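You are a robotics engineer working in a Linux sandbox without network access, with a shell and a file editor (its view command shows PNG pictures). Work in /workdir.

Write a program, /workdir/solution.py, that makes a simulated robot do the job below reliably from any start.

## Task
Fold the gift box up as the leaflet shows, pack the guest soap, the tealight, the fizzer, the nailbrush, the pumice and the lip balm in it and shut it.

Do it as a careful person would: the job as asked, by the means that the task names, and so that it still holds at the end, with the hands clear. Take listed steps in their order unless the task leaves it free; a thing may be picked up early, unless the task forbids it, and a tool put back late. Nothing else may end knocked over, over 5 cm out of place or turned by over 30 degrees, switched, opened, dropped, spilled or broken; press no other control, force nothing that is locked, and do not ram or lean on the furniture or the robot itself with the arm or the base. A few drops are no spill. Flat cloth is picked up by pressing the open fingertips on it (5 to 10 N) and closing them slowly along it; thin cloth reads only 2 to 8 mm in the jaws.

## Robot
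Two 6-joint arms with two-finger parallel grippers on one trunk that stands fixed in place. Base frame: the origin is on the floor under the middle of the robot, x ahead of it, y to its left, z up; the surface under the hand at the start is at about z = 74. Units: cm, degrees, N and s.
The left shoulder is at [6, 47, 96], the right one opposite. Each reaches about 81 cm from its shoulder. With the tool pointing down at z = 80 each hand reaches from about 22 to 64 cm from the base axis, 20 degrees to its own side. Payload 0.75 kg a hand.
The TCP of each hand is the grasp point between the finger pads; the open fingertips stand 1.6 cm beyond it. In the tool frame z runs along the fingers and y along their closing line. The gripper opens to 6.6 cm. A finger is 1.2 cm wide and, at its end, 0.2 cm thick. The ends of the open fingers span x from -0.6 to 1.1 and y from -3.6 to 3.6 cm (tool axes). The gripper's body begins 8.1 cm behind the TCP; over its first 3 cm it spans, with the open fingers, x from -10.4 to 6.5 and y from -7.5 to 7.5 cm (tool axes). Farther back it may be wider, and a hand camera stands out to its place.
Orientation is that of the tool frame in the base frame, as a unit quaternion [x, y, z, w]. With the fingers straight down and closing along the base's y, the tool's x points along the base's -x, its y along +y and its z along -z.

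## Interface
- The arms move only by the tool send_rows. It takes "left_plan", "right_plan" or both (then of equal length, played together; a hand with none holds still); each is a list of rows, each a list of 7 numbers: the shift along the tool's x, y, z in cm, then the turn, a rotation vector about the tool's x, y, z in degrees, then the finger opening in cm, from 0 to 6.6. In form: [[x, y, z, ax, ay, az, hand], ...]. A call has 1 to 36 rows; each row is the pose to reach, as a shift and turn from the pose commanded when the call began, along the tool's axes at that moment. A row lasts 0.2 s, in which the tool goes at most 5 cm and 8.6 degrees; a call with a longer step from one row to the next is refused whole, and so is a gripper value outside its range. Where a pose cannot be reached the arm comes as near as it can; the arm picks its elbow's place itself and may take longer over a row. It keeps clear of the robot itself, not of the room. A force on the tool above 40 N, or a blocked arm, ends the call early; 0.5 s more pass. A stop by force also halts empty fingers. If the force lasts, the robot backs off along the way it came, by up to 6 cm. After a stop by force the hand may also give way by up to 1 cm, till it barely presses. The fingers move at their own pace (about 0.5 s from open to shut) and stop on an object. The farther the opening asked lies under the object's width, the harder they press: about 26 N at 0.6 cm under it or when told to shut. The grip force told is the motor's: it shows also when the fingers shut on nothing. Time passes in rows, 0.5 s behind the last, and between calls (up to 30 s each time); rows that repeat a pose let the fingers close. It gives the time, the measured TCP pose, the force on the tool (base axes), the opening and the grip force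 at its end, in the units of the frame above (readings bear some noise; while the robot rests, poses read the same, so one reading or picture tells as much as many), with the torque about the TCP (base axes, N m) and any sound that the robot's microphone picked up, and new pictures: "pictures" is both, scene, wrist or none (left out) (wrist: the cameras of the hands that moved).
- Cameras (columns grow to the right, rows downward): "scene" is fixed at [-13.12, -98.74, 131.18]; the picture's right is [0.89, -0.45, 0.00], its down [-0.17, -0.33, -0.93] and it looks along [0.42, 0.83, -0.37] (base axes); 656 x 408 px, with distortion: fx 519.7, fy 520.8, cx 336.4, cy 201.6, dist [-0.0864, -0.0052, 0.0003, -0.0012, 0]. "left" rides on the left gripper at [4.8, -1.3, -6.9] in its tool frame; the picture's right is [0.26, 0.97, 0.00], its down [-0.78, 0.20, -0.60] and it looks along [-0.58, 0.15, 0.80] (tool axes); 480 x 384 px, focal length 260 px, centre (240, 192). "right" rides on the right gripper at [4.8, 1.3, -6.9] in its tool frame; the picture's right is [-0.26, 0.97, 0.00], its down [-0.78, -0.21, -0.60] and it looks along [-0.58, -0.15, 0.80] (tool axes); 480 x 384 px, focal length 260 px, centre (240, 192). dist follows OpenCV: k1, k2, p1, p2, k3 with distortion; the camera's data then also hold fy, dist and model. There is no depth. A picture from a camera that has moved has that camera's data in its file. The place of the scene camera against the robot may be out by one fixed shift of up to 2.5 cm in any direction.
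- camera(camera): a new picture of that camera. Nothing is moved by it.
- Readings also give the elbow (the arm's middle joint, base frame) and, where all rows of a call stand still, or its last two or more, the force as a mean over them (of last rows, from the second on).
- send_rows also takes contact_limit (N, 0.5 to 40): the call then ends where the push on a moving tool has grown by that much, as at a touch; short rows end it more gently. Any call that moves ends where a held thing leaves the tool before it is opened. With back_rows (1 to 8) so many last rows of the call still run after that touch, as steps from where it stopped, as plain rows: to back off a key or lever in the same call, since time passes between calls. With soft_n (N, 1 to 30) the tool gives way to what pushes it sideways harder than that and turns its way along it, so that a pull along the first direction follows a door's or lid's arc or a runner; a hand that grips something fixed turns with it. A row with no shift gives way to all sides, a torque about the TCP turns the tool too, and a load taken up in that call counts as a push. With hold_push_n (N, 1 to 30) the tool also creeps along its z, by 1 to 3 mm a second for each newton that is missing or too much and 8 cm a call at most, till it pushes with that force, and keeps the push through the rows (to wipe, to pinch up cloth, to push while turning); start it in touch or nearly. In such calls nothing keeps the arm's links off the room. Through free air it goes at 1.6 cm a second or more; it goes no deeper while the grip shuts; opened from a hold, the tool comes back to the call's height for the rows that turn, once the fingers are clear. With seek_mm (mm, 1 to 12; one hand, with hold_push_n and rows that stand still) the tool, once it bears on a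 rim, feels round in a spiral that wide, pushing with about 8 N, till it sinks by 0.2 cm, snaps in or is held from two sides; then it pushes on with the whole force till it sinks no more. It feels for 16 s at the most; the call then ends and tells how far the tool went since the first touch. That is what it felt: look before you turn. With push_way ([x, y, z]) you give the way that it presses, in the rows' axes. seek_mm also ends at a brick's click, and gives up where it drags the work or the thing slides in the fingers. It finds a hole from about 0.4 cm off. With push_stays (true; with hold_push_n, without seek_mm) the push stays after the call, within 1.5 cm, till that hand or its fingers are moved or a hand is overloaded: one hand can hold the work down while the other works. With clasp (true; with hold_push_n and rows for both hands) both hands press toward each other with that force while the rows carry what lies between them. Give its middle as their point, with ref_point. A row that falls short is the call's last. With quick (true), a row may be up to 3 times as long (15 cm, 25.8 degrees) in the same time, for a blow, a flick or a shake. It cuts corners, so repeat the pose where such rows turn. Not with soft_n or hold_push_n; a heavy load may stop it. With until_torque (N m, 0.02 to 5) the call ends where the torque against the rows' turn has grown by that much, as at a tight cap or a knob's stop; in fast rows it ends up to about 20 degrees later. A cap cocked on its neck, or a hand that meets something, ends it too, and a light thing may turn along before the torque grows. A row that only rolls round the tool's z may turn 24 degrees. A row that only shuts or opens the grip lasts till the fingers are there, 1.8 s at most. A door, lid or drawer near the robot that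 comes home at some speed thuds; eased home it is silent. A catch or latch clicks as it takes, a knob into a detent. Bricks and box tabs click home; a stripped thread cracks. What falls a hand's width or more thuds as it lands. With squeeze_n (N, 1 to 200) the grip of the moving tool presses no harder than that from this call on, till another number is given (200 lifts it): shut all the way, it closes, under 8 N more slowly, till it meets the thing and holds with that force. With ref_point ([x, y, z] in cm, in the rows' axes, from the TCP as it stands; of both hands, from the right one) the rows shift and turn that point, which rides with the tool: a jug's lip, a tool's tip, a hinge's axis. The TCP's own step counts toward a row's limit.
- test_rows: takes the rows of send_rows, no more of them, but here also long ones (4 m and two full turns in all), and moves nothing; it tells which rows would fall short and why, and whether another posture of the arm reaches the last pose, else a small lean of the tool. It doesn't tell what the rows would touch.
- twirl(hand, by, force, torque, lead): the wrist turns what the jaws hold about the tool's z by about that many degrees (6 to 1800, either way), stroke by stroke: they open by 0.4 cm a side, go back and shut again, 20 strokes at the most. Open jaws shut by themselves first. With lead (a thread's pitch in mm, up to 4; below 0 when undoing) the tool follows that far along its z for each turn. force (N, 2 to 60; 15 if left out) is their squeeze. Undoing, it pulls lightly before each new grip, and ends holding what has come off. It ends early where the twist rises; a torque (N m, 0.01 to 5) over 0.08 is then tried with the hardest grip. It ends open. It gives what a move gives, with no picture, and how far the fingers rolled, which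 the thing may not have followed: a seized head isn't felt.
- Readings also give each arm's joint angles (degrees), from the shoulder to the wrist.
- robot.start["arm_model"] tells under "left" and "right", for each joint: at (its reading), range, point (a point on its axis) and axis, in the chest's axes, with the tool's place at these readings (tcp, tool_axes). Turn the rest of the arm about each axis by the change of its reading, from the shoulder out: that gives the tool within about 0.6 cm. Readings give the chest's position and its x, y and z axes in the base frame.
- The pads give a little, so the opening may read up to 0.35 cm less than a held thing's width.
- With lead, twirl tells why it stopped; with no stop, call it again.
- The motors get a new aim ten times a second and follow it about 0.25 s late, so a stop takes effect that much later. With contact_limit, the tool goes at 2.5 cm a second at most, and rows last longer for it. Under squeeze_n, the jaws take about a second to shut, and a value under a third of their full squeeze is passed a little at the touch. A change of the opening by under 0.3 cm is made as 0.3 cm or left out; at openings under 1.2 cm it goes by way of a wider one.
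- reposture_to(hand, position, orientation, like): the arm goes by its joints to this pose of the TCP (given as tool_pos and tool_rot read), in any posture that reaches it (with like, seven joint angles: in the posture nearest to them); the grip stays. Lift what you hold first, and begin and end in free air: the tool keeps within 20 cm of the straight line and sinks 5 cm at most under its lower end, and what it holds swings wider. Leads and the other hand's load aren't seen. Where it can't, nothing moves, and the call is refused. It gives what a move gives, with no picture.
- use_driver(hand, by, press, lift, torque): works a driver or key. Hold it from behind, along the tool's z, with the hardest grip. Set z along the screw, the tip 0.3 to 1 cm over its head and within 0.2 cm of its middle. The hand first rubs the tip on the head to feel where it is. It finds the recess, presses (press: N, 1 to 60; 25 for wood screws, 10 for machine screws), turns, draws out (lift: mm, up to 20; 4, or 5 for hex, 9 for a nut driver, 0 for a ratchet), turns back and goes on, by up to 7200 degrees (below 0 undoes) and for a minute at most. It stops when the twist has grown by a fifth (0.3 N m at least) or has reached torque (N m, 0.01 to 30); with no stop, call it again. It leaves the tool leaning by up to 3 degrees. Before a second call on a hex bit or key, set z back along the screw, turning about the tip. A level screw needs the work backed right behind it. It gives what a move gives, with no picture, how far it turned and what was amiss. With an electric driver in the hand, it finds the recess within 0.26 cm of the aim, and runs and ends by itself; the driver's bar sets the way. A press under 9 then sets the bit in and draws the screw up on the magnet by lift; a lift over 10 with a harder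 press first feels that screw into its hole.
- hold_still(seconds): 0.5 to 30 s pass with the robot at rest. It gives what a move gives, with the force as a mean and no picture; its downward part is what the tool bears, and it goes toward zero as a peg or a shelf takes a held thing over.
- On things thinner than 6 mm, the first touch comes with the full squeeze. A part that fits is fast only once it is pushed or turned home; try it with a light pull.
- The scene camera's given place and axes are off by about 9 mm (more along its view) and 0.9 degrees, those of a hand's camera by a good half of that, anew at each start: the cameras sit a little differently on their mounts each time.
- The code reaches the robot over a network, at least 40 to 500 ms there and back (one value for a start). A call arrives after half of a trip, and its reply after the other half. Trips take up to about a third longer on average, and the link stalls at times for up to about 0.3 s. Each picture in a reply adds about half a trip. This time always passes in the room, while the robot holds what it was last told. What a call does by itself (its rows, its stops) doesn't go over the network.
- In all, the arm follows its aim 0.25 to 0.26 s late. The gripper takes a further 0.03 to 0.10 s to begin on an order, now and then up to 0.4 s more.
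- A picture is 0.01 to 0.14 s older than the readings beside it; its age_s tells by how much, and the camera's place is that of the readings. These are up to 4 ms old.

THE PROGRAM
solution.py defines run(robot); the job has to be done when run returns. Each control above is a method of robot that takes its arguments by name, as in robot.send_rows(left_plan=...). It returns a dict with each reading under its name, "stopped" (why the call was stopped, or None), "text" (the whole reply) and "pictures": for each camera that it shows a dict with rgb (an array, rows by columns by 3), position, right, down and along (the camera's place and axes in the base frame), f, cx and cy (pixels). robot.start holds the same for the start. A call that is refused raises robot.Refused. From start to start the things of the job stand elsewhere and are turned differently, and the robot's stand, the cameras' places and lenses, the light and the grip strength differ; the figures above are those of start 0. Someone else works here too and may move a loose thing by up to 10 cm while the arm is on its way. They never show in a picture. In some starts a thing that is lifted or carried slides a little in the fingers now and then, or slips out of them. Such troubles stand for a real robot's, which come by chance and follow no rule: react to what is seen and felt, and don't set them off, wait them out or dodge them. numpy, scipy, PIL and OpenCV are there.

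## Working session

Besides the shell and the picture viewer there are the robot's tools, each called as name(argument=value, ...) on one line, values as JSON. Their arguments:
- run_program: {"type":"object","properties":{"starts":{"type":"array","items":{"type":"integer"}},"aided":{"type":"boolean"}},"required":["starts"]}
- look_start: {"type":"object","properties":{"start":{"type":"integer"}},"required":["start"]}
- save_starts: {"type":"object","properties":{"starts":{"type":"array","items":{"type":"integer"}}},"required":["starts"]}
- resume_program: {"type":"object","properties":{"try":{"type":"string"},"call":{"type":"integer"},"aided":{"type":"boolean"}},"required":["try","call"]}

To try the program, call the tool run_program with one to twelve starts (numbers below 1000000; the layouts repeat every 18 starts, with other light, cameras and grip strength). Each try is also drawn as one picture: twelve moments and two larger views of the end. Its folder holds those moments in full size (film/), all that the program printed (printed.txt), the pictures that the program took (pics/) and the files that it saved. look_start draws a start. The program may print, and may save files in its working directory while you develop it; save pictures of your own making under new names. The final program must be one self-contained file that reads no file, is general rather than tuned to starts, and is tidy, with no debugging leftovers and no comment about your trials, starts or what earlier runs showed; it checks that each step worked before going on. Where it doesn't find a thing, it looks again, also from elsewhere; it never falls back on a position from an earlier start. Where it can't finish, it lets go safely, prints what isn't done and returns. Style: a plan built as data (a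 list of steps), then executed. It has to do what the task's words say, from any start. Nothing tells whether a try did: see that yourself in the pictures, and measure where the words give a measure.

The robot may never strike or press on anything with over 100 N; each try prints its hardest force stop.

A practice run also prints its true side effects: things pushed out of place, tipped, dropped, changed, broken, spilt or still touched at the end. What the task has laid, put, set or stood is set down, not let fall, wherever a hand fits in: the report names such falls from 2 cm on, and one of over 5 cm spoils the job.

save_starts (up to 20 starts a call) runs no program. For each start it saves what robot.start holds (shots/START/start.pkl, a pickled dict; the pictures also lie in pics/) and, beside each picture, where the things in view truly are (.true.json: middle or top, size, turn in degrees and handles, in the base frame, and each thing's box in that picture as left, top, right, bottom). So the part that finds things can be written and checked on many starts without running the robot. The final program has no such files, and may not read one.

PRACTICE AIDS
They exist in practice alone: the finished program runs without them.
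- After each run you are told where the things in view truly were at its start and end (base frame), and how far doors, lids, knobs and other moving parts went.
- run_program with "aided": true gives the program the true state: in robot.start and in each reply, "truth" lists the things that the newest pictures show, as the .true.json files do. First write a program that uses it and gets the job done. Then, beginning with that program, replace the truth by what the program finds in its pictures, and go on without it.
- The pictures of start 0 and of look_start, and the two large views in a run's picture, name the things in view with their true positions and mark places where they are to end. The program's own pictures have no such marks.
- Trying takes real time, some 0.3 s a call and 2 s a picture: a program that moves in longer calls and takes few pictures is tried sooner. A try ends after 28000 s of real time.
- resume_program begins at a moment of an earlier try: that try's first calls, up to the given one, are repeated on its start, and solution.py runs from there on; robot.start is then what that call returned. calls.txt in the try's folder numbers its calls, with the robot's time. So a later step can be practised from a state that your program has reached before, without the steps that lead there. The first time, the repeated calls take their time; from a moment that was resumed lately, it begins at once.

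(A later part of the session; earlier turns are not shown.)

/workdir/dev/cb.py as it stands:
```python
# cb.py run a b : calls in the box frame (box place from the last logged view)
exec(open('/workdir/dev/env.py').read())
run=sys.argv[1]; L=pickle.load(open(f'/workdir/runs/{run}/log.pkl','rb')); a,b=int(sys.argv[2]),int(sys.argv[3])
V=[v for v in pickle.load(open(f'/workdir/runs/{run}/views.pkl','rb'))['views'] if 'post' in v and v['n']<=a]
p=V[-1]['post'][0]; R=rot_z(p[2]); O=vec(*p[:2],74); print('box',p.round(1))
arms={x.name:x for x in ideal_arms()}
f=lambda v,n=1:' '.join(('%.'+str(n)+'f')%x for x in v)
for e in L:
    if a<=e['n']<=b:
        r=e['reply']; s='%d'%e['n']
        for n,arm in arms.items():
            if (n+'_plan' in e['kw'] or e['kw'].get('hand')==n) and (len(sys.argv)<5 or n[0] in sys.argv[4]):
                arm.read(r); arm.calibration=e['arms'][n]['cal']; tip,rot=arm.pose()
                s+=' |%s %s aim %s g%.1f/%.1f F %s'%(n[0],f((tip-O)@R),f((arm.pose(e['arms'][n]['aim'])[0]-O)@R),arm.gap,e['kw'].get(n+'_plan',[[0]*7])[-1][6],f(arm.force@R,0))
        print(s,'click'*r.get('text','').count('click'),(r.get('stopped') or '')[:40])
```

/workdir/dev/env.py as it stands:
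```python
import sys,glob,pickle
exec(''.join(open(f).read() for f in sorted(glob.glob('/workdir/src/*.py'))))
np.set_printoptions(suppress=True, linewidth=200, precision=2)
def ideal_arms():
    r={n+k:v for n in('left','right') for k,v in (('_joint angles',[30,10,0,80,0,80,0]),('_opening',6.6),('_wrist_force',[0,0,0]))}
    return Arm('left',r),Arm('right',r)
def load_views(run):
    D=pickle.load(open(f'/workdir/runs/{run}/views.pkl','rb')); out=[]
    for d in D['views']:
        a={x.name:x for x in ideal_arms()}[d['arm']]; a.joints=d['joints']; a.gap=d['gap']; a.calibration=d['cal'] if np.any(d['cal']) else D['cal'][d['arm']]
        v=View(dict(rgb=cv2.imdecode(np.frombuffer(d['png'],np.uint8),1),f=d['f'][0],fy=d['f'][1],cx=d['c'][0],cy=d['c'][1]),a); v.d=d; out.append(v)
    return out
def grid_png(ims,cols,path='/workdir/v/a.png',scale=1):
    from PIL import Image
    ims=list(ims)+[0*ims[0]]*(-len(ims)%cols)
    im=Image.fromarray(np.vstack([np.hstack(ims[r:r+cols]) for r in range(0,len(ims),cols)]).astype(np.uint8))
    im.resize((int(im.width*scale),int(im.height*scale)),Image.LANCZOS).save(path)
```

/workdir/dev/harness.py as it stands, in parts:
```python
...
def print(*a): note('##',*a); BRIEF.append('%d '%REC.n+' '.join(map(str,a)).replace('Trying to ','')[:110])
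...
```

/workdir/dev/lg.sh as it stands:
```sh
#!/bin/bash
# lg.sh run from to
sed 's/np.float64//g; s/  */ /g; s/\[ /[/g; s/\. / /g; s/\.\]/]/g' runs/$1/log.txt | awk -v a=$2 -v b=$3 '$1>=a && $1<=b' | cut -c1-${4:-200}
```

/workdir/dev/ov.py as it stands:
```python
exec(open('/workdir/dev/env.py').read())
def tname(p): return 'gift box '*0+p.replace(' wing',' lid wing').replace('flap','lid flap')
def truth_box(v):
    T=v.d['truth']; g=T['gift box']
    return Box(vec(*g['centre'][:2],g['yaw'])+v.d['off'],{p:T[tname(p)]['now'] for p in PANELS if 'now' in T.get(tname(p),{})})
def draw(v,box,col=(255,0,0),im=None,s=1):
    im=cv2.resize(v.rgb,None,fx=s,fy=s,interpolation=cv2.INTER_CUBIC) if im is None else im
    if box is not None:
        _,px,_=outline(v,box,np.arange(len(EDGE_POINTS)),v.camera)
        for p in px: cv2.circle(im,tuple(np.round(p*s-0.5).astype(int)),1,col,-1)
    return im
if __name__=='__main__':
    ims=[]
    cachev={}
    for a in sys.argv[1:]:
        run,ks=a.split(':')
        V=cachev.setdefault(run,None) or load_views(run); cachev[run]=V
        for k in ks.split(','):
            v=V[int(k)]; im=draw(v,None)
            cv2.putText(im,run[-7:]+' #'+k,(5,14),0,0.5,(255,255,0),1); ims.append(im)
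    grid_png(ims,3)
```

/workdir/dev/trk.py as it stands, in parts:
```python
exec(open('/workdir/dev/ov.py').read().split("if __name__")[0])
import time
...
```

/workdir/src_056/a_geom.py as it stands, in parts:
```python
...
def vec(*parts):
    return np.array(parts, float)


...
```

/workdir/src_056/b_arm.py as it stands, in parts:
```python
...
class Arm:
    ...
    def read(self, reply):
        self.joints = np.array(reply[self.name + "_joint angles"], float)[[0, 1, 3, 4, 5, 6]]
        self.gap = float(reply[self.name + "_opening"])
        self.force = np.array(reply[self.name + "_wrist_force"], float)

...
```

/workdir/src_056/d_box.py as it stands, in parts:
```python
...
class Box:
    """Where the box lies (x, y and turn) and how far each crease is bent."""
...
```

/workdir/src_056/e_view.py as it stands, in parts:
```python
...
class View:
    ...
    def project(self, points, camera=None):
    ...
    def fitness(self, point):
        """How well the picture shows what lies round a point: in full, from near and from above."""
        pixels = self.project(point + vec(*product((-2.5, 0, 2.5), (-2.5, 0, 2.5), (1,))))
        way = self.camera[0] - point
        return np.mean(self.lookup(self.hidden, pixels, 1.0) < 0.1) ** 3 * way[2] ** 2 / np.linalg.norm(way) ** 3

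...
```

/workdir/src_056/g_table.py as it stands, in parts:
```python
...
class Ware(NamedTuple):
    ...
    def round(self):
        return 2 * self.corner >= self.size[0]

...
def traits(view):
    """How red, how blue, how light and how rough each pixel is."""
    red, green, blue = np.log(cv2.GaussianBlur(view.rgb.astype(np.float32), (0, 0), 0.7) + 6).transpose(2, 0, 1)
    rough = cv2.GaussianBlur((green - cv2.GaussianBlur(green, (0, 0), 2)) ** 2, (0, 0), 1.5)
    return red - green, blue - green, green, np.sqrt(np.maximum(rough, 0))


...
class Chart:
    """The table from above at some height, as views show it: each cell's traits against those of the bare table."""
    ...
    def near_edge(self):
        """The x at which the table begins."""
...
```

```bash
cd /workdir && python dev/cb.py 056_start21 155 168 l; dev/lg.sh 056_start21 155 166 170; echo; python dev/cb.py 056_start25 186 196 l;  dev/lg.sh 056_start26 420 476 170 | grep -v "miss"
```

```text
box [ 40.2   0.4 180.4]
155 |l 0.8 -7.3 0.6 aim 1.0 -8.3 -0.7 g2.2/0.0 F -0 3 14  
156 |l 0.8 -6.9 1.1 aim -0.0 -7.1 1.6 g3.0/2.4 F 1 4 -4  
157 |l 1.2 -7.4 1.6 aim 0.0 -6.9 7.1 g2.8/0.0 F 0 0 0  stopped in row 5 (left hand): the force 
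158 |l 1.6 -7.7 6.8 aim 1.4 -7.2 8.6 g4.1/3.8 F -5 4 -16  
159  
160 |l 1.4 -7.2 8.5 aim 1.4 -7.2 8.6 g4.1/0.0 F -0 -0 -5  
161 |l -1.7 -29.1 34.7 aim -1.7 -29.2 34.7 g3.9/3.8 F -8 5 4  
162  
163  
164 |l 2.8 -10.7 18.5 aim 2.6 -10.6 18.5 g6.6/6.6 F 7 -6 -1  
165  
166 |l 13.1 -16.4 28.6 aim 13.1 -16.6 28.4 g6.6/6.6 F -5 4 1  
167 |l -10.9 -15.2 29.9 aim -10.9 -15.1 29.9 g6.6/6.6 F 12 -2 -3  
168 |l -2.0 -29.0 34.9 aim -2.0 -29.0 34.8 g6.6/6.6 F -8 3 4  
157 397 !! stopped in row 5 (left hand): the force on the tool passed its limit at 40 N (the readings []
157 397 ## Trying to roll the front wall over and lock it: stopped in row 5 (left hand): the force on the tool passed its limit at 40 N (the readings are from after the s
164 412 !! ['heard: thud']
164 412 glance l* #45 [0.0, (0.04)] FW=50~90 WT=56~90 IW=14~90 err [0.1 -29.2 -36.3] | BW=1 IW=74 lid=2 LF=1 RBE=-41 RFE=88 RLW=1 BAD IW 14/74
165 415 glance r* #46 [0.0, (0.07)] FW=50~90 WT=56~90 IW=14~90 err [0.1 -29.2 -36.3] | BAD IW 14/74
166 418 glance l* #47 [(0.01), 0.0] FW=50~90 WT=56~90 IW=14~90 err [0.1 -29.2 -36.3] | FW=39 WT=41 BAD FW 50/39 WT 56/41 IW 14/74

box [ 43.9  -1.6 190. ]
186 |l 0.6 -7.3 0.5 aim 0.8 -8.5 -1.0 g2.2/0.0 F -2 6 16  
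187 |l 0.5 -7.2 0.7 aim 0.0 -7.1 1.6 g2.5/2.4 F -3 8 -5  
188 |l 1.0 -8.1 1.4 aim -0.0 -6.9 7.1 g2.5/0.0 F 3 -5 0  stopped in row 6 (left hand): the force 
189 |l 1.2 -8.5 5.5 aim 0.9 -7.9 8.4 g3.8/3.5 F -12 20 -21  
190  
191 |l 1.0 -7.9 8.2 aim 0.9 -7.9 8.4 g3.6/0.0 F 0 0 -7  
192 |l -2.6 -33.0 34.1 aim -2.6 -32.7 34.3 g4.2/3.5 F -8 4 5  
193  
194  
195 |l 2.0 -10.8 17.8 aim 2.1 -10.8 17.6 g6.6/6.6 F 11 -12 -1  
196  
420 1037 sight #110 guest soap False [71.61 -25.87 95 ] [27.3 30.4 89.4] [(3.2), (5.6), (6.6)]
421 1039 sight #111 guest soap False [71.61 -25.87 95 ] [27.3 30.4 89.4] [(4.4), (5.4), (6.2)]
422 1042 sight #112 guest soap False [71.61 -25.87 95 ] [27.3 30.4 89.4] [(3.7), (4.2), (5.1)]
423 1046 sight #113 guest soap True [71.61 -26.07 87.5 ] [27.3 30.4 89.4] [(4.3), (4.9), (6.6)]
426 1058 gap 0.08 of 5.2
426 1058 ## Trying to pack the guest soap: the guest soap is not in the fingers.
429 1066 glance r* #114 [(0.84)] IW=89~4 err [0.3 -0.1 -0.8] | BW=39 lid=11 RLW=90
430 1070 sight #115 guest soap False [71.61 -26.07 87.5 ] [27.3 30.4 89.4] []
431 1073 sight #116 guest soap False [71.61 -26.07 87.5 ] [27.3 30.4 89.4] [(7.1), (7.8), (9.2)]
432 1075 sight #117 guest soap False [71.61 -26.07 87.5 ] [27.3 30.4 89.4] [(3.6), (7.5), (8.3)]
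433 1078 sight #118 guest soap False [71.61 -26.07 87.5 ] [27.3 30.4 89.4] [(4.8), (6.0), (6.3)]
434 1080 sight #119 guest soap False [71.61 -26.07 87.5 ] [27.3 30.4 89.4] [(3.7), (5.1), (6.4)]
435 1084 sight #120 guest soap False [71.61 -26.07 87.5 ] [27.3 30.4 89.4] [(4.0), (6.3), (7.2)]
436 1087 sight #121 guest soap False [71.61 -26.07 87.5 ] [27.3 30.4 89.4] [(6.2), (7.5), (8.0)]
437 1090 sight #122 guest soap False [71.61 -26.07 87.5 ] [27.3 30.4 89.4] [(4.5), (5.1), (6.9)]
438 1092 sight #123 guest soap False [71.61 -26.07 87.5 ] [27.3 30.4 89.4] [(4.0), (5.3), (7.3)]
440 1096 sight #124 guest soap False [71.61 -26.07 87.5 ] [27.3 30.4 89.4] [(2.7), (6.1), (9.0)]
441 1099 sight #125 guest soap False [71.61 -26.07 87.5 ] [27.3 30.4 89.4] [(4.9), (5.7), (6.9)]
442 1101 sight #126 guest soap False [71.61 -26.07 87.5 ] [27.3 30.4 89.4] [(6.6), (7.0), (7.4)]
443 1103 sight #127 guest soap False [71.61 -26.07 87.5 ] [27.3 30.4 89.4] [(4.2), (6.3), (6.7)]
443 1103 sight #127 guest soap False [71.61 -26.07 87.5 ] [27.3 30.4 89.4] [(5.2), (8.9), (9.2)]
443 1103 ## Trying to pack the guest soap: the guest soap is not found.
445 1109 glance r* #128 [(0.81)] IW=89~4 err [0.2 -0.1 -0.8] | 
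446 1113 sight #129 guest soap False [71.61 -26.07 87.5 ] [27.3 30.4 89.4] []
447 1116 sight #130 guest soap False [71.61 -26.07 87.5 ] [27.3 30.4 89.4] [(7.2), (8.0), (8.8)]
448 1118 sight #131 guest soap False [71.61 -26.07 87.5 ] [27.3 30.4 89.4] [(3.7), (7.5), (8.2)]
449 1120 sight #132 guest soap False [71.61 -26.07 87.5 ] [27.3 30.4 89.4] [(4.4), (5.9), (6.6)]
450 1123 sight #133 guest soap False [71.61 -26.07 87.5 ] [27.3 30.4 89.4] [(3.5), (4.9), (7.3)]
451 1126 sight #134 guest soap False [71.61 -26.07 87.5 ] [27.3 30.4 89.4] [(4.1), (6.2), (6.4)]
452 1130 sight #135 guest soap False [71.61 -26.07 87.5 ] [27.3 30.4 89.4] [(5.9), (7.7), (8.0)]
453 1132 sight #136 guest soap False [71.61 -26.07 87.5 ] [27.3 30.4 89.4] [(4.8), (5.9), (6.7)]
454 1134 sight #137 guest soap False [71.61 -26.07 87.5 ] [27.3 30.4 89.4] [(4.2), (5.2), (7.1)]
456 1139 sight #138 guest soap False [71.61 -26.07 87.5 ] [27.3 30.4 89.4] [(2.7), (4.8), (6.6)]
457 1142 sight #139 guest soap False [71.61 -26.07 87.5 ] [27.3 30.4 89.4] [(5.7), (7.0), (7.4)]
458 1144 sight #140 guest soap False [71.61 -26.07 87.5 ] [27.3 30.4 89.4] [(5.5), (5.9), (7.3)]
459 1146 sight #141 guest soap False [71.61 -26.07 87.5 ] [27.3 30.4 89.4] [(5.0), (6.2), (7.1)]
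459 1146 sight #141 guest soap False [71.61 -26.07 87.5 ] [27.3 30.4 89.4] [(8.4), (9.5), (10.4)]
459 1146 ## Trying to pack the guest soap: the guest soap is not found.
461 1151 glance r* #142 [(0.82)] IW=89~4 err [0.3 -0.2 -0.8] | 
462 1156 sight #143 guest soap False [71.61 -26.07 87.5 ] [27.3 30.4 89.4] []
463 1159 sight #144 guest soap False [71.61 -26.07 87.5 ] [27.3 30.4 89.4] [(7.1), (8.0), (9.1)]
464 1161 sight #145 guest soap False [71.61 -26.07 87.5 ] [27.3 30.4 89.4] [(4.3), (7.4), (8.7)]
465 1164 sight #146 guest soap False [71.61 -26.07 87.5 ] [27.3 30.4 89.4] [(4.9), (6.0), (6.4)]
466 1166 sight #147 guest soap False [71.61 -26.07 87.5 ] [27.3 30.4 89.4] [(3.8), (5.1), (6.0)]
467 1170 sight #148 guest soap False [71.61 -26.07 87.5 ] [27.3 30.4 89.4] [(5.9), (6.2), (6.4)]
468 1173 sight #149 guest soap False [71.61 -26.07 87.5 ] [27.3 30.4 89.4] [(6.1), (7.5), (8.1)]
469 1176 sight #150 guest soap False [71.61 -26.07 87.5 ] [27.3 30.4 89.4] [(5.2), (5.6), (7.3)]
470 1178 sight #151 guest soap False [71.61 -26.07 87.5 ] [27.3 30.4 89.4] [(4.4), (5.7), (7.4)]
472 1182 sight #152 guest soap False [71.61 -26.07 87.5 ] [27.3 30.4 89.4] [(3.2), (4.1), (5.5)]
473 1185 sight #153 guest soap False [71.61 -26.07 87.5 ] [27.3 30.4 89.4] [(5.3), (6.7), (7.2)]
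474 1188 sight #154 guest soap False [71.61 -26.07 87.5 ] [27.3 30.4 89.4] [(6.1), (7.4), (9.2)]
475 1190 sight #155 guest soap False [71.61 -26.07 87.5 ] [27.3 30.4 89.4] [(4.7), (5.9), (6.8)]
475 1190 sight #155 guest soap False [71.61 -26.07 87.5 ] [27.3 30.4 89.4] [(5.4), (8.8), (9.7)]
475 1190 ## Trying to pack the guest soap: the guest soap is not found.
```

```bash
cd /workdir && dev/lg.sh 056_start20 14 112 150 | grep -v "miss" | head -60; cat src/g_table.py
```

```text
19 48 charted [44.47 -4.74 172.39] off [0.47 0.16 0.39] edge 25.80000000000001 leaflet [90.18 -4.45 83.36] {'fiz': [55.7, 31.5, 0.0], 'tea': [43.9, 21
19 48 == step 0 fold up the near side
20 53 glance r #20 [(0.79)] err [-0.2 0.1 -0.3] | 
23 62 glance l #21 [(0.88)] err [0 -0.5 0.3] | 
23 62 prepared left q [60 40 80 13 41 -43] hold [31 60 67 49 57 44]
28 78 glance l* #22 [(0.75)] RS=7~3 err [-0.1 0 0.1] | BAD RS 7/0
37 95 glance l* #23 [(0.77)] RS=6~2 RFE=4~3 RBE=-1~2 err [0.1 0.2 0.2] | RS=1 BAD RS 6/1
37 95 ## Trying to fold up the near side: the right side springs back too far.
41 106 glance r* #24 [(0.88)] RFE=1~2 err [-0.1 -0.1 -0 ] | BAD RS 6/1
42 109 glance r #25 [(0.82)] err [-0.2 0.1 -0.3] | BAD RS 6/1
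45 117 glance l #26 [(0.77)] err [0 0.2 -0.2] | 
45 117 prepared left q [60 39 81 13 40 136] hold [33 54 79 55 43 10]
50 134 glance l* #27 [(0.76)] RS=6~3 err [0 -0.1 0.2] | RS=0 BAD RS 6/0
59 151 glance l* #28 [(0.58)] RS=48~2 RFE=-2~3 RBE=-11~2 err [0.1 -0 -0.1] | BAD RS 48/0
68 166 glance l* #29 [(0.62)] RS=48~2 RFE=-2~3 RBE=-11~2 err [0.2 -0.2 -0.1] | BAD RS 48/0
77 181 glance l* #30 [(0.62)] RS=48~2 RFE=-3~3 RBE=-11~2 err [0.2 -0.1 -0.1] | BAD RS 48/0
77 181 ## Trying to fold up the near side: the right side springs back too far.
81 191 glance r* #31 [(0.74)] RFE=-6~2 err [-0.1 -0.1 0.1] | BAD RS 47/0 RFE -6/0 RBE -10/0
82 194 glance r #32 [(0.77)] err [-0.1 0.1 -0.1] | BAD RS 47/0
85 204 glance l #33 [(0.75)] err [0.1 -0.2 0.2] | BAD RS 48/0 RFE -6/0
85 204 prepared left q [70 35 85 -33 40 6] hold [35 51 86 60 29 -2]
94 218 glance l* #34 [(0.78)] RS=7~2 RFE=4~3 RBE=-2~2 err [0.1 0.1 0.3] | BAD RS 7/0
103 235 glance l* #35 [(0.81)] RS=5~3 RFE=6~3 RBE=-1~2 err [0.2 0.1 0.2] | BAD RS 5/0 RFE 6/0
103 235 ## Trying to fold up the near side: the right side springs back too far.
107 246 glance r* #36 [(0.88)] RFE=2~2 err [-0 -0 -0] | 
107 246 shift [44.6 -4.5 172.4] -> [43 0 172.4]
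108 257 glance r #37 [(0.88)] RS=1~2 err [-0.1 -0.1 -0.2] | 


# ---------------------------------------------------------------- the table and the things on it

class Ware(NamedTuple):
    """A thing to pack: its size, the radius of its corners, the height of its straight sides, and how its
    middle looks against the table (redder, bluer, lighter, rougher)."""
    size: tuple
    corner: float
    sides: float
    looks: tuple

    @property
    def round(self):
        return 2 * self.corner >= self.size[0]

    def rim(self):
        """Points round it, seen from above, and the way out at each."""
        out = np.array([(cos(a), sin(a), 0) for a in np.arange(5, 360, 10.0)])
        core = vec(*self.size[:2], 0) / 2 - (self.corner, self.corner, 0)
        points = np.sign(out) * core + self.corner * out
        if self.round:
            return points, out
        flat = [(way * (core + self.corner) + t * core * (1 - np.abs(way)), way) for t in np.linspace(-0.9, 0.9, 7)
                for way in (vec(1, 0, 0), vec(-1, 0, 0), vec(0, 1, 0), vec(0, -1, 0))]
        return np.concatenate([np.array(flat).transpose(1, 0, 2), [points[4::9], out[4::9]]], 1)

    def block(self, place):
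        return vec(*place[:2], TABLE + self.size[2] / 2), rot_z(place[2]), vec(*self.size) / 2


WARES = {"guest soap": Ware((5.2, 3.5, 1.8), 0.6, 1.6, (0.03, 0.2, -0.03, 0.06)),
         "tealight": Ware((3.8, 3.8, 1.6), 1.9, 1.6, (0.07, -0.72, -0.01, 0.03)),
         "fizzer": Ware((4.0, 4.0, 1.8), 2.0, 1.7, (0.27, 0.21, -0.22, 0.02)),
         "nailbrush": Ware((5.4, 2.8, 1.9), 0.4, 0.8, (0.0, 0.0, -0.3, 0.13)),
         "pumice": Ware((5.0, 3.2, 1.8), 0.6, 1.6, (-0.01, 0.05, -0.28, 0.03)),
         "lip balm": Ware((4.0, 4.0, 1.8), 2.0, 1.7, (0.02, 0.1, -0.07, 0.09))}
CELL = 0.4


def traits(view):
    """How red, how blue, how light and how rough each pixel is."""
    red, green, blue = np.log(cv2.GaussianBlur(view.rgb.astype(np.float32), (0, 0), 0.7) + 6).transpose(2, 0, 1)
    rough = cv2.GaussianBlur((green - cv2.GaussianBlur(green, (0, 0), 2)) ** 2, (0, 0), 1.5)
    return red - green, blue - green, green, np.sqrt(np.maximum(rough, 0))


def disc_mean(image, known, inner, outer):
    """The mean of the known cells in a ring round each cell."""
    steps = np.arange(-12, 13) * CELL
    radius = np.hypot(*np.meshgrid(steps, steps))
    ring = ((radius >= inner) & (radius < outer)).astype(np.float32)
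    return cv2.filter2D(image * known, -1, ring) / np.maximum(cv2.filter2D(1.0 * known, -1, ring), 0.4 * ring.sum())


class Chart:
    """The table from above at some height, as views show it: each cell's traits against those of the bare table."""

    def __init__(self, views, height, edge):
        self.x, self.y = np.meshgrid(np.arange(14, 92, CELL), np.arange(-66, 66, CELL), indexing="ij")
        points = np.dstack([self.x, self.y, np.full(self.x.shape, TABLE + height)])
        total, weights = np.zeros((5, *self.x.shape)), np.zeros(self.x.shape)
        for view in views:
            pixels = view.project(points)
            steep = (view.camera[0][2] - TABLE) / np.linalg.norm(points - view.camera[0], axis=-1)
            shown = (view.lookup(view.hidden, pixels, 1.0) < 0.1) & (steep > 0.55)
            values = np.array([view.lookup(image, pixels) for image in (*traits(view), view.card)])
            bare = shown & (values[4] < 0.1) & (self.x > edge + 1) & (self.x < edge + 34)
            if bare.sum() > 200:
                total += (values - np.median(values[:, bare], 1)[:, None, None]) * shown * steep ** 3
                weights += shown * steep ** 3
        self.traits, self.known = total[:4] / np.maximum(weights, 1e-6), weights > 0
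        self.card = total[4] > 0.15 * weights

    def at(self, image, points):
        cells = (points[..., :2] - (self.x[0, 0], self.y[0, 0])) / CELL
        return map_coordinates(image, np.moveaxis(cells, -1, 0), order=1)

    def near_edge(self):
        """The x at which the table begins."""
        odd = np.minimum(np.abs(self.traits[:3]).T @ (15, 10, 1.5), 1).T
        count = self.known & ~self.card & (np.abs(self.y) < 45)
        rows = np.sum(odd * count, 1) / np.maximum(count.sum(1), 1)
        rows[count.sum(1) < 30] = 1
        fall = np.convolve(rows, [-1, -1, -2, -2, 2, 2, 1, 1], "same") - 4 * np.convolve(rows, np.arange(41) < 20, "same") / 20
        return self.x[fall[:70].argmax(), 0] - CELL / 2

    def leaflet(self, edge):
        """The leaflet as a block that leans back: the best straight foot line with white paper behind it."""
        paper = np.clip(self.traits[1] / 0.08, 0, 1)
        along = np.linspace(-20, 20, 21)
        x, y = (part.ravel() for part in np.meshgrid(np.arange(edge + 25, 90, CELL), np.arange(-35, 36, 1.0)))
        best = -np.inf, None
        for angle in range(-24, 25, 2):
            def mean(behind, offsets):
                ways = np.array([(behind, offset, 0) for offset in offsets]) @ rot_z(angle).T
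                return self.at(paper, np.column_stack([x, y])[:, None] + ways[:, :2]).mean(1)

            score = mean(1, along) + mean(2.5, along) - mean(-0.7, along) - mean(-2, along) - 0.2 * mean(1, (-23, 23))
            best = max(best, (score.max(), (x[score.argmax()], y[score.argmax()], angle)), key=lambda option: option[0])
        x, y, angle = best[1]
        axes = rot_z(angle) @ rot_y(30)
        return vec(x, y, TABLE) + axes @ (9, 0, 16), axes, vec(9.3, 21.6, 17)

    def spots(self, edge, blocks):
        """The cells in the middle of small things on the table, clear of some blocks, how well each stands out,
        and how it looks."""
        points = np.dstack([self.x, self.y, np.full(self.x.shape, TABLE + 0.2)])
        free = self.known & ~self.card & (self.x > edge + 0.5) & (distance(points, blocks) > 0.5)
        own = np.array([image - cv2.resize(median_filter((image * free)[1::3, 1::3], 9), image.shape[::-1])
                        for image in self.traits])
        odd = np.minimum(np.linalg.norm(own.T / (0.06, 0.07, 0.3, 0.08), axis=-1), 1).T
        clear = disc_mean(odd, free, 0, 1.9) - disc_mean(odd, free, 3.2, 4.4)
        chosen = (clear > 0.25) & (disc_mean(1.0 * free, free | True, 0, 1.5) > 0.7) & (np.abs(self.y) < 59) & (self.x < 82)
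        return points[chosen], clear[chosen], np.array([disc_mean(image, free, 0, 1.5)[chosen] for image in own]).T


def find_wares(views, names, edge, blocks, trust=1.0):
    """The places of those of some things that views show on the table, clear of some blocks.
    With less trust in their looks, they are known more by their shape."""
    points, clear, looks = Chart(views, 1.6, edge).spots(edge, blocks)
    options = []
    for name in names:
        own = np.array(WARES[name].looks)
        scatter = vec(0.02, 0.02, 0.1, 0.025) + vec(0.2, 0.2, 0, 0.3) * np.abs(own)
        costs = trust * np.linalg.norm((looks - own) / scatter, axis=1) + 4 * (0.8 - clear)
        for _ in range(3):
            if costs.min(initial=np.inf) > 4.5:
                break
            point = points[costs.argmin()]
            view = max(views, key=lambda v: v.fitness(point))
            place, share = fit_ware(view, WARES[name], point, 1.4)
            options.append((costs.min() + 10 * (0.9 - share), name, place))
            costs[np.linalg.norm(points - point, axis=1) < 3] = np.inf
    found = {}
    for cost, name, place in sorted(options, key=lambda option: option[0]):
        if cost < 4.5 and name not in found and all(np.hypot(*(place - p)[:2]) > 2.5 for p in found.values()):
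            found[name] = place
    find_wares.options = options
    return found


def covered(view, points):
    """How surely a view shows something else than card round each point, from -1 to 1."""
    disc = np.array([(r * cos(a), r * sin(a), 0) for r in (0.6, 1.2) for a in range(0, 360, 45)])
    return -view.lookup(view.evidence, view.project(points[..., None, :] + disc)).mean(-1)


def find_inside(view, name, box, blocks):
    """The place of a thing that a view shows on the floor of the box, clear of some blocks."""
    cells = np.array([box.point(x, y, CARD + 1.6) for x in np.arange(-7.5, 7.6, 0.5) for y in np.arange(-5, 6.1, 0.5)])
    cells = cells[(distance(cells, blocks) > 1.2) & (covered(view, cells) > 0.85)]
    return {name: fit_ware(view, WARES[name], np.median(cells, 0), 1.4, TABLE + CARD)[0]} if len(cells) else {}


def fit_ware(view, ware, near, reach, floor=TABLE):
    """The place of a thing, within reach of a guess, at which its edges show best, and the share of them that do."""
    slopes = np.array([np.gradient(image * weight) for image, weight in zip(traits(view), (3, 3, 1))])
    tensor = [cv2.GaussianBlur(np.sum(slopes[:, i] * slopes[:, k], 0), (0, 0), 0.8) for i, k in ((1, 1), (0, 1), (0, 0))]
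    rim, out = ware.rim()

    def shown(centres, angle):
        points, ways = rim @ rot_z(angle).T + (*centres.mean(0), floor), out @ rot_z(angle).T
        front = np.sum(ways * (view.camera[0] - points), 1) > 0.15 * (view.camera[0][2] - floor)
        points = np.concatenate([points + ware.sides * UP, points[front] + 0.15 * UP])
        ways = np.concatenate([ways, ways[front]])
        u, v = view.across(points, ways, np.cross(UP, ways))[1].T
        pixels = view.project(points + np.pad(centres - centres.mean(0), ((0, 0), (0, 1)))[:, None])
        xx, xy, yy = (view.lookup(part, pixels) for part in tensor)
        square = np.sqrt(np.maximum((xx - yy) * (u * u - v * v) + 4 * xy * u * v, 0))
        free = view.lookup(view.hidden, pixels, 1.0) < 0.1
        return np.sum(np.tanh(square / 0.06) * free, 1) / np.maximum(free.sum(1), 0.6 * len(points))

    place, share = vec(*near[:2], 0), 0.0
    for span, step, spin in ((reach, 0.2, np.arange(0, 180, 10)), (0.21, 0.07, np.arange(-7.5, 8, 2.5))):
        centres = place[:2] + np.array(list(product(np.arange(-span, span + 0.01, step), repeat=2)))
        angles = [0.0] if ware.round else place[2] + spin
        shares = np.array([shown(centres, angle) for angle in angles])
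        i, k = np.unravel_index(shares.argmax(), shares.shape)
        place, share = vec(*centres[k], angles[i]), shares[i, k]
    return place, share
```

```bash
cd /workdir && cat > dev/t3.py <<'E'
exec(open('/workdir/dev/ov.py').read().split("if __name__")[0])
ims=[]
for run,ks in (('056_start20',(22,28,34)),('056_start26',None)):
    V=load_views(run)
    if ks is None:
        p=vec(27.3,30.4,75); ks=sorted(range(20),key=lambda k:-V[k].fitness(p) if k<len(V) else 0)[:2]
        ks+=[113]
    for k in ks:
        v=V[k]; im=draw(v,Box(*v.d['post'][:2]) if 'post' in v.d else None)
        if run[-2:]=='26': cv2.circle(im,tuple(np.round(v.project(vec(27.3,30.4,75))).astype(int)),30,(255,0,0),1)
        cv2.putText(im,run[-7:]+' #%d'%k,(5,14),0,0.5,(255,255,0),1); ims.append(im)
grid_png(ims,3)
E
python dev/t3.py; grep charted runs/056_start26/log.txt | sed 's/np.float64//g'; dev/lg.sh 056_start26 0 24 200 | grep sight
```

```text
28 68 charted [ 37.25   5.61 166.39] off [-0.35 -0.29  0.39] edge 29.247584178258506 leaflet [83.3  -5.72 83.36] {'fiz': [48.0, 28.5, 0.0], 'tea': [36.1, 30.6, 0.0], 'lip': [53.4, -43.9, 0.0], 'pum': [44.8, -37.1, 57.5], 'nai': [29.6, -31.2, 135.0], 'gue': [71.6, -25.9, 95.0]}
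20 49 sight #20 guest soap False None [27.7 30.7 89 ] [(4.0), (6.5), (7.0)]
21 52 sight #21 guest soap False None [27.7 30.7 89 ] [(5.5), (6.8), (6.8)]
22 54 sight #22 guest soap False None [27.7 30.7 89 ] [(6.3), (7.2), (9.2)]
23 56 sight #23 guest soap False None [27.7 30.7 89 ] [(5.0), (5.9), (6.6)]
```

View /workdir/v/a.png

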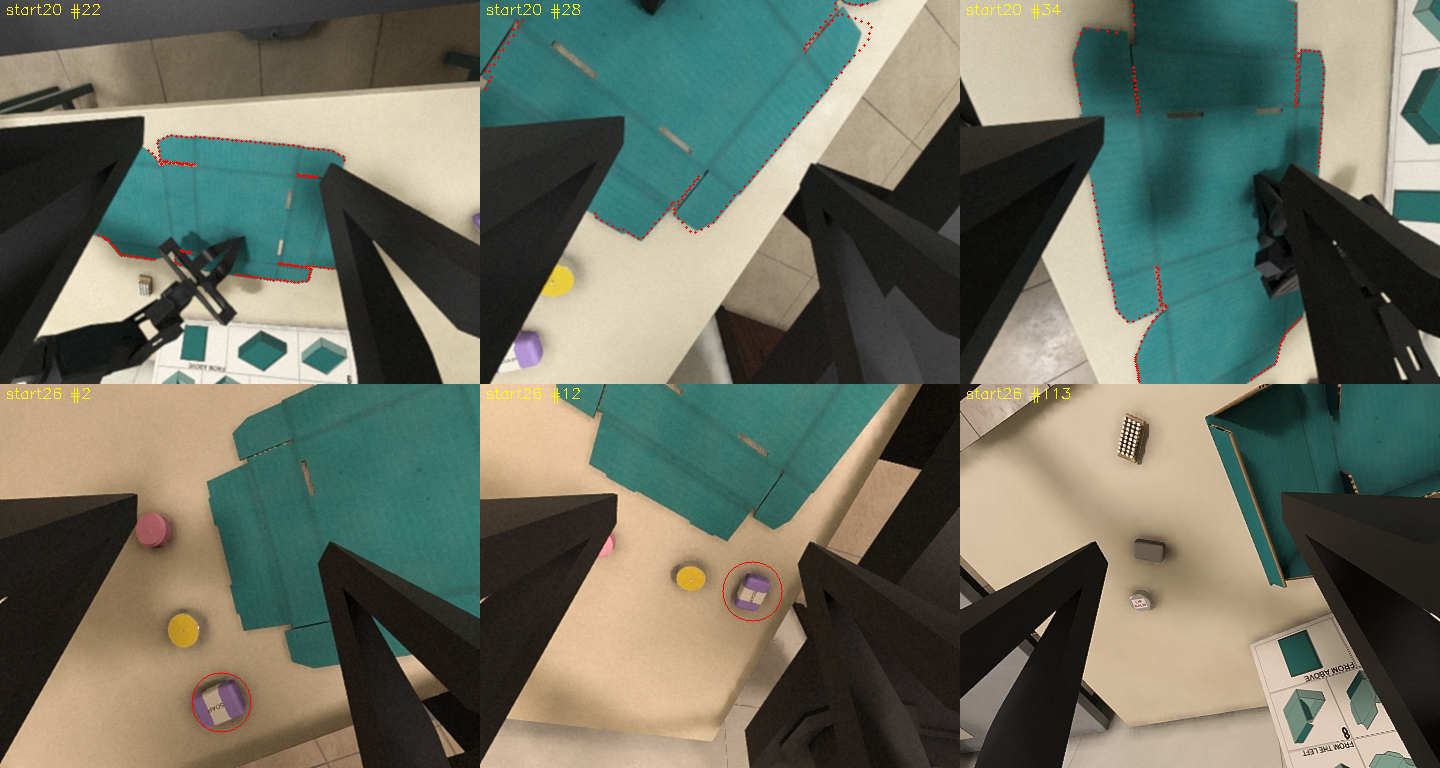

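```bash
cd /workdir && grep -H charted runs/05[456]*/log.txt | sed 's/np.float64//g; s/runs.//; s/.log.txt//' | sed -E "s/\{.*//" | awk '{print}' | sed -E 's/ +/ /g; s/([0-9]\.[0-9])[0-9]+/\1/g' | cut -c1-130; cat > dev/t4.py <<'E'
exec(open('/workdir/dev/env.py').read())
ims=[]
for s in (26,20,18,30):
    V=load_views('056_start%d'%s)[:20]; V=[v for v in V if 'post' not in v.d and 'ware' not in v.d]
    c=Chart(V,0,38.0); print(s,len(V),c.near_edge())
    im=np.clip(128+np.dstack([c.traits[0]*600,c.traits[2]*150,c.traits[1]*600]),0,255)*c.known[...,None]
    ims.append(cv2.resize(im[::-1,::-1].astype(np.uint8),None,fx=2,fy=2))
grid_png(ims,2)
E
python dev/t4.py
```

```text
055_start1:19 49 charted [ 49.9 -15.1 14.3] off [0.0 0.1 0.3] edge 25.4 leaflet [ 82.9 -21.5 83.3] 
055_start11:19 49 charted [ 41.2 -0.6 -154.4] off [ 0.6 -0.5 -0.4] edge 26.2 leaflet [81.7 -4.1 83.3] 
055_start2:19 54 charted [ 44.5 -4.7 172.3] off [0.5 0.1 0.3] edge 25.8 leaflet [89.7 -3.4 83.3] 
055_start4:19 54 charted [ 49.3 -5.0 -174.1] off [ 0.6 0.0 -0.1] edge 36.2 leaflet [98.5 -2.4 83.3] 
056_start18:19 51 charted [ 42.7 11.2 -180.6] off [0.2 0.2 0.3] edge 22.6 leaflet [77.7 13.5 83.3] 
056_start20:19 48 charted [ 44.4 -4.7 172.3] off [0.4 0.1 0.3] edge 25.8 leaflet [90.1 -4.4 83.3] 
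056_start21:19 49 charted [ 43.6 4.2 162.7] off [ 0.8 -0.5 -1.2] edge 26.2 leaflet [ 89.9 -18.7 83.3] 
056_start23:19 56 charted [ 36.2 0.5 -165.9] off [ 0.3 -0.1 0.0] edge 22.6 leaflet [78.5 -4. 83.3] 
056_start24:19 56 charted [ 43.5 -3.6 158.7 ] off [ 0.0 -0.4 -0.3 ] edge 22.6 leaflet [79.8 3.7 83.3] 
056_start25:19 47 charted [ 43.2 -10.0 -168.0] off [0.3 0.1 0.9] edge 22.6 leaflet [82.5 1.1 83.3] 
056_start26:28 68 charted [ 37.2 5.6 166.3] off [-0.3 -0.2 0.3] edge 29.2 leaflet [83.3 -5.7 83.3] 
056_start27:19 57 charted [44.8 -4.6 2.9] off [ 0.3 -0.2 -0.0] edge 22.6 leaflet [81.6 -4.8 83.3] 
056_start28:19 48 charted [ 33.3 -0.9 -160.1] off [-0.3 0.3 -0.1] edge 22.2 leaflet [78.9 -0.1 83.3] 
056_start30:19 52 charted [44.0 0.6 26.5] off [ 0.1 -0.1 -0.4] edge 22.6 leaflet [83.7 2.6 83.3] 
056_start31:19 48 charted [ 48.0 3.1 159.8] off [ 0.1 -0.2 -0.1] edge 30.6 leaflet [88.2 8.2 83.3] 
056_start32:19 53 charted [ 45.3 9.5 163.7 ] off [-0.3 0.1 -0.3 ] edge 30.2 leaflet [90.5 7.9 83.3] 
26 20 38.60000000000002
20 20 25.80000000000001
18 20 22.60000000000001
30 20 22.60000000000001
```

View /workdir/v/a.png

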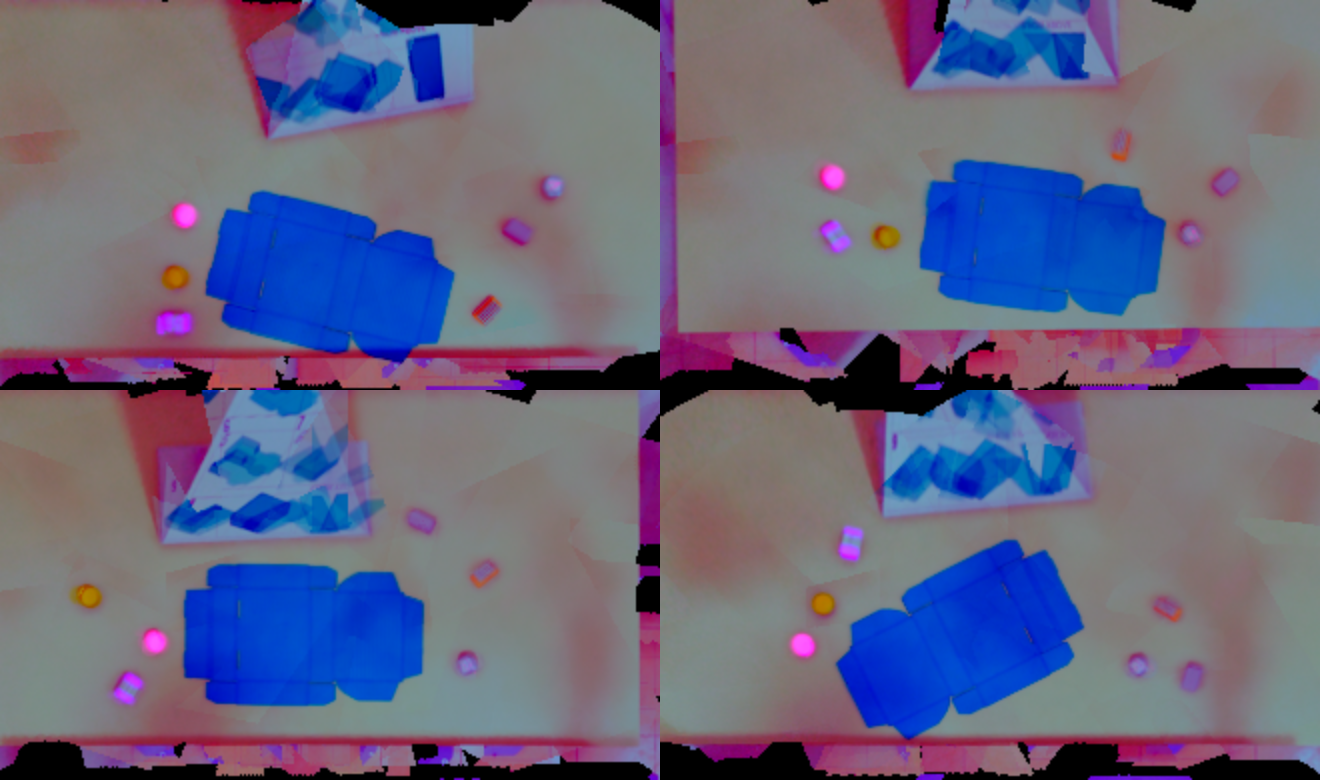

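```bash
cd /workdir && cat > dev/t4.py <<'E'
exec(open('/workdir/dev/env.py').read())
import os
def near_edge(c):
    free=c.known&~c.card
    step=np.abs(c.traits[:3,3:]-c.traits[:3,:-3]).T@(15,10,3)
    free=(free[3:]&free[:-3]&(np.abs(c.y[3:])<45))
    return np.array([np.median(np.minimum(s[f],1)) if f.sum()>40 else 0 for s,f in zip(step.T,free)])[:70]
for run in sorted(glob.glob('runs/05[456]*')):
    run=run[5:]
    try: V=load_views(run)[:20]
    except Exception: continue
    V=[v for v in V if 'post' not in v.d and 'ware' not in v.d]
    if len(V)<12: continue
    c=Chart(V,0,38.0); r=near_edge(c)
    print('%-12s %.1f'%(run,c.near_edge()),''.join('%x'%min(int(v*15),15) for v in r))
E
python dev/t4.py
```

```text
054_start1   25.4 00455454556667555555544456fff31111111111111111111111112122221111111111
054_start10  22.2 0000664334447fffcffff9421111111111111111212222211111111111111111111111
054_start13  30.6 00043556455555675333333334558555554444cfff4111111111111111111111111111
054_start4   36.2 2000003554444443444445576666674554454434445664444555ffff31111111111111
055_start1   25.4 00065464556566565554543445fff41111111111111111111111112222221111111111
055_start11  26.2 000034634443333343444455554ffff311111111111111111222222333467632211111
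055_start2   25.8 000333354465444444685433547fff6100111111111111111111111111111111111233
055_start4   36.2 2200004554443444444445565556544444464444555655444455ffff21111111111111
056_start18  22.6 000388a6765444fffaffffe52110111111111111111111111111222111111111111110
056_start20  25.8 ff332444545655666a875444558fff5111111111111111111111111111111111111223
056_start21  26.2 0000333454322223333233335458fffd11111111111111111222233344443433332111
056_start23  22.6 00f00578665444fffffffff94211111112222222222222222221111111111112111111
056_start24  22.6 00434554444548ffffffffb41111111111111111111111111111111111111111111111
056_start25  22.6 000c3333343336ffffffffe53211111221111122222221112211111111111111111111
056_start26  38.6 f966545444467ffffffffc532122232222332333332212222111112222222222121111
056_start27  22.6 0ff876565443338ffffffff93111111111111112122222222221111111111111121111
056_start28  22.2 0224786689668ffffffff8421111111111111122122221111111111111111111111111
056_start30  22.6 00664533334444fffcfffff72111111111111111111111111112221222222111111111
056_start31  30.6 fff445434445555564556533334455444433338fff3111111111111111111222222111
056_start32  30.2 0000444333344445465575544444444545568cfff21111111111111111111111111111
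```

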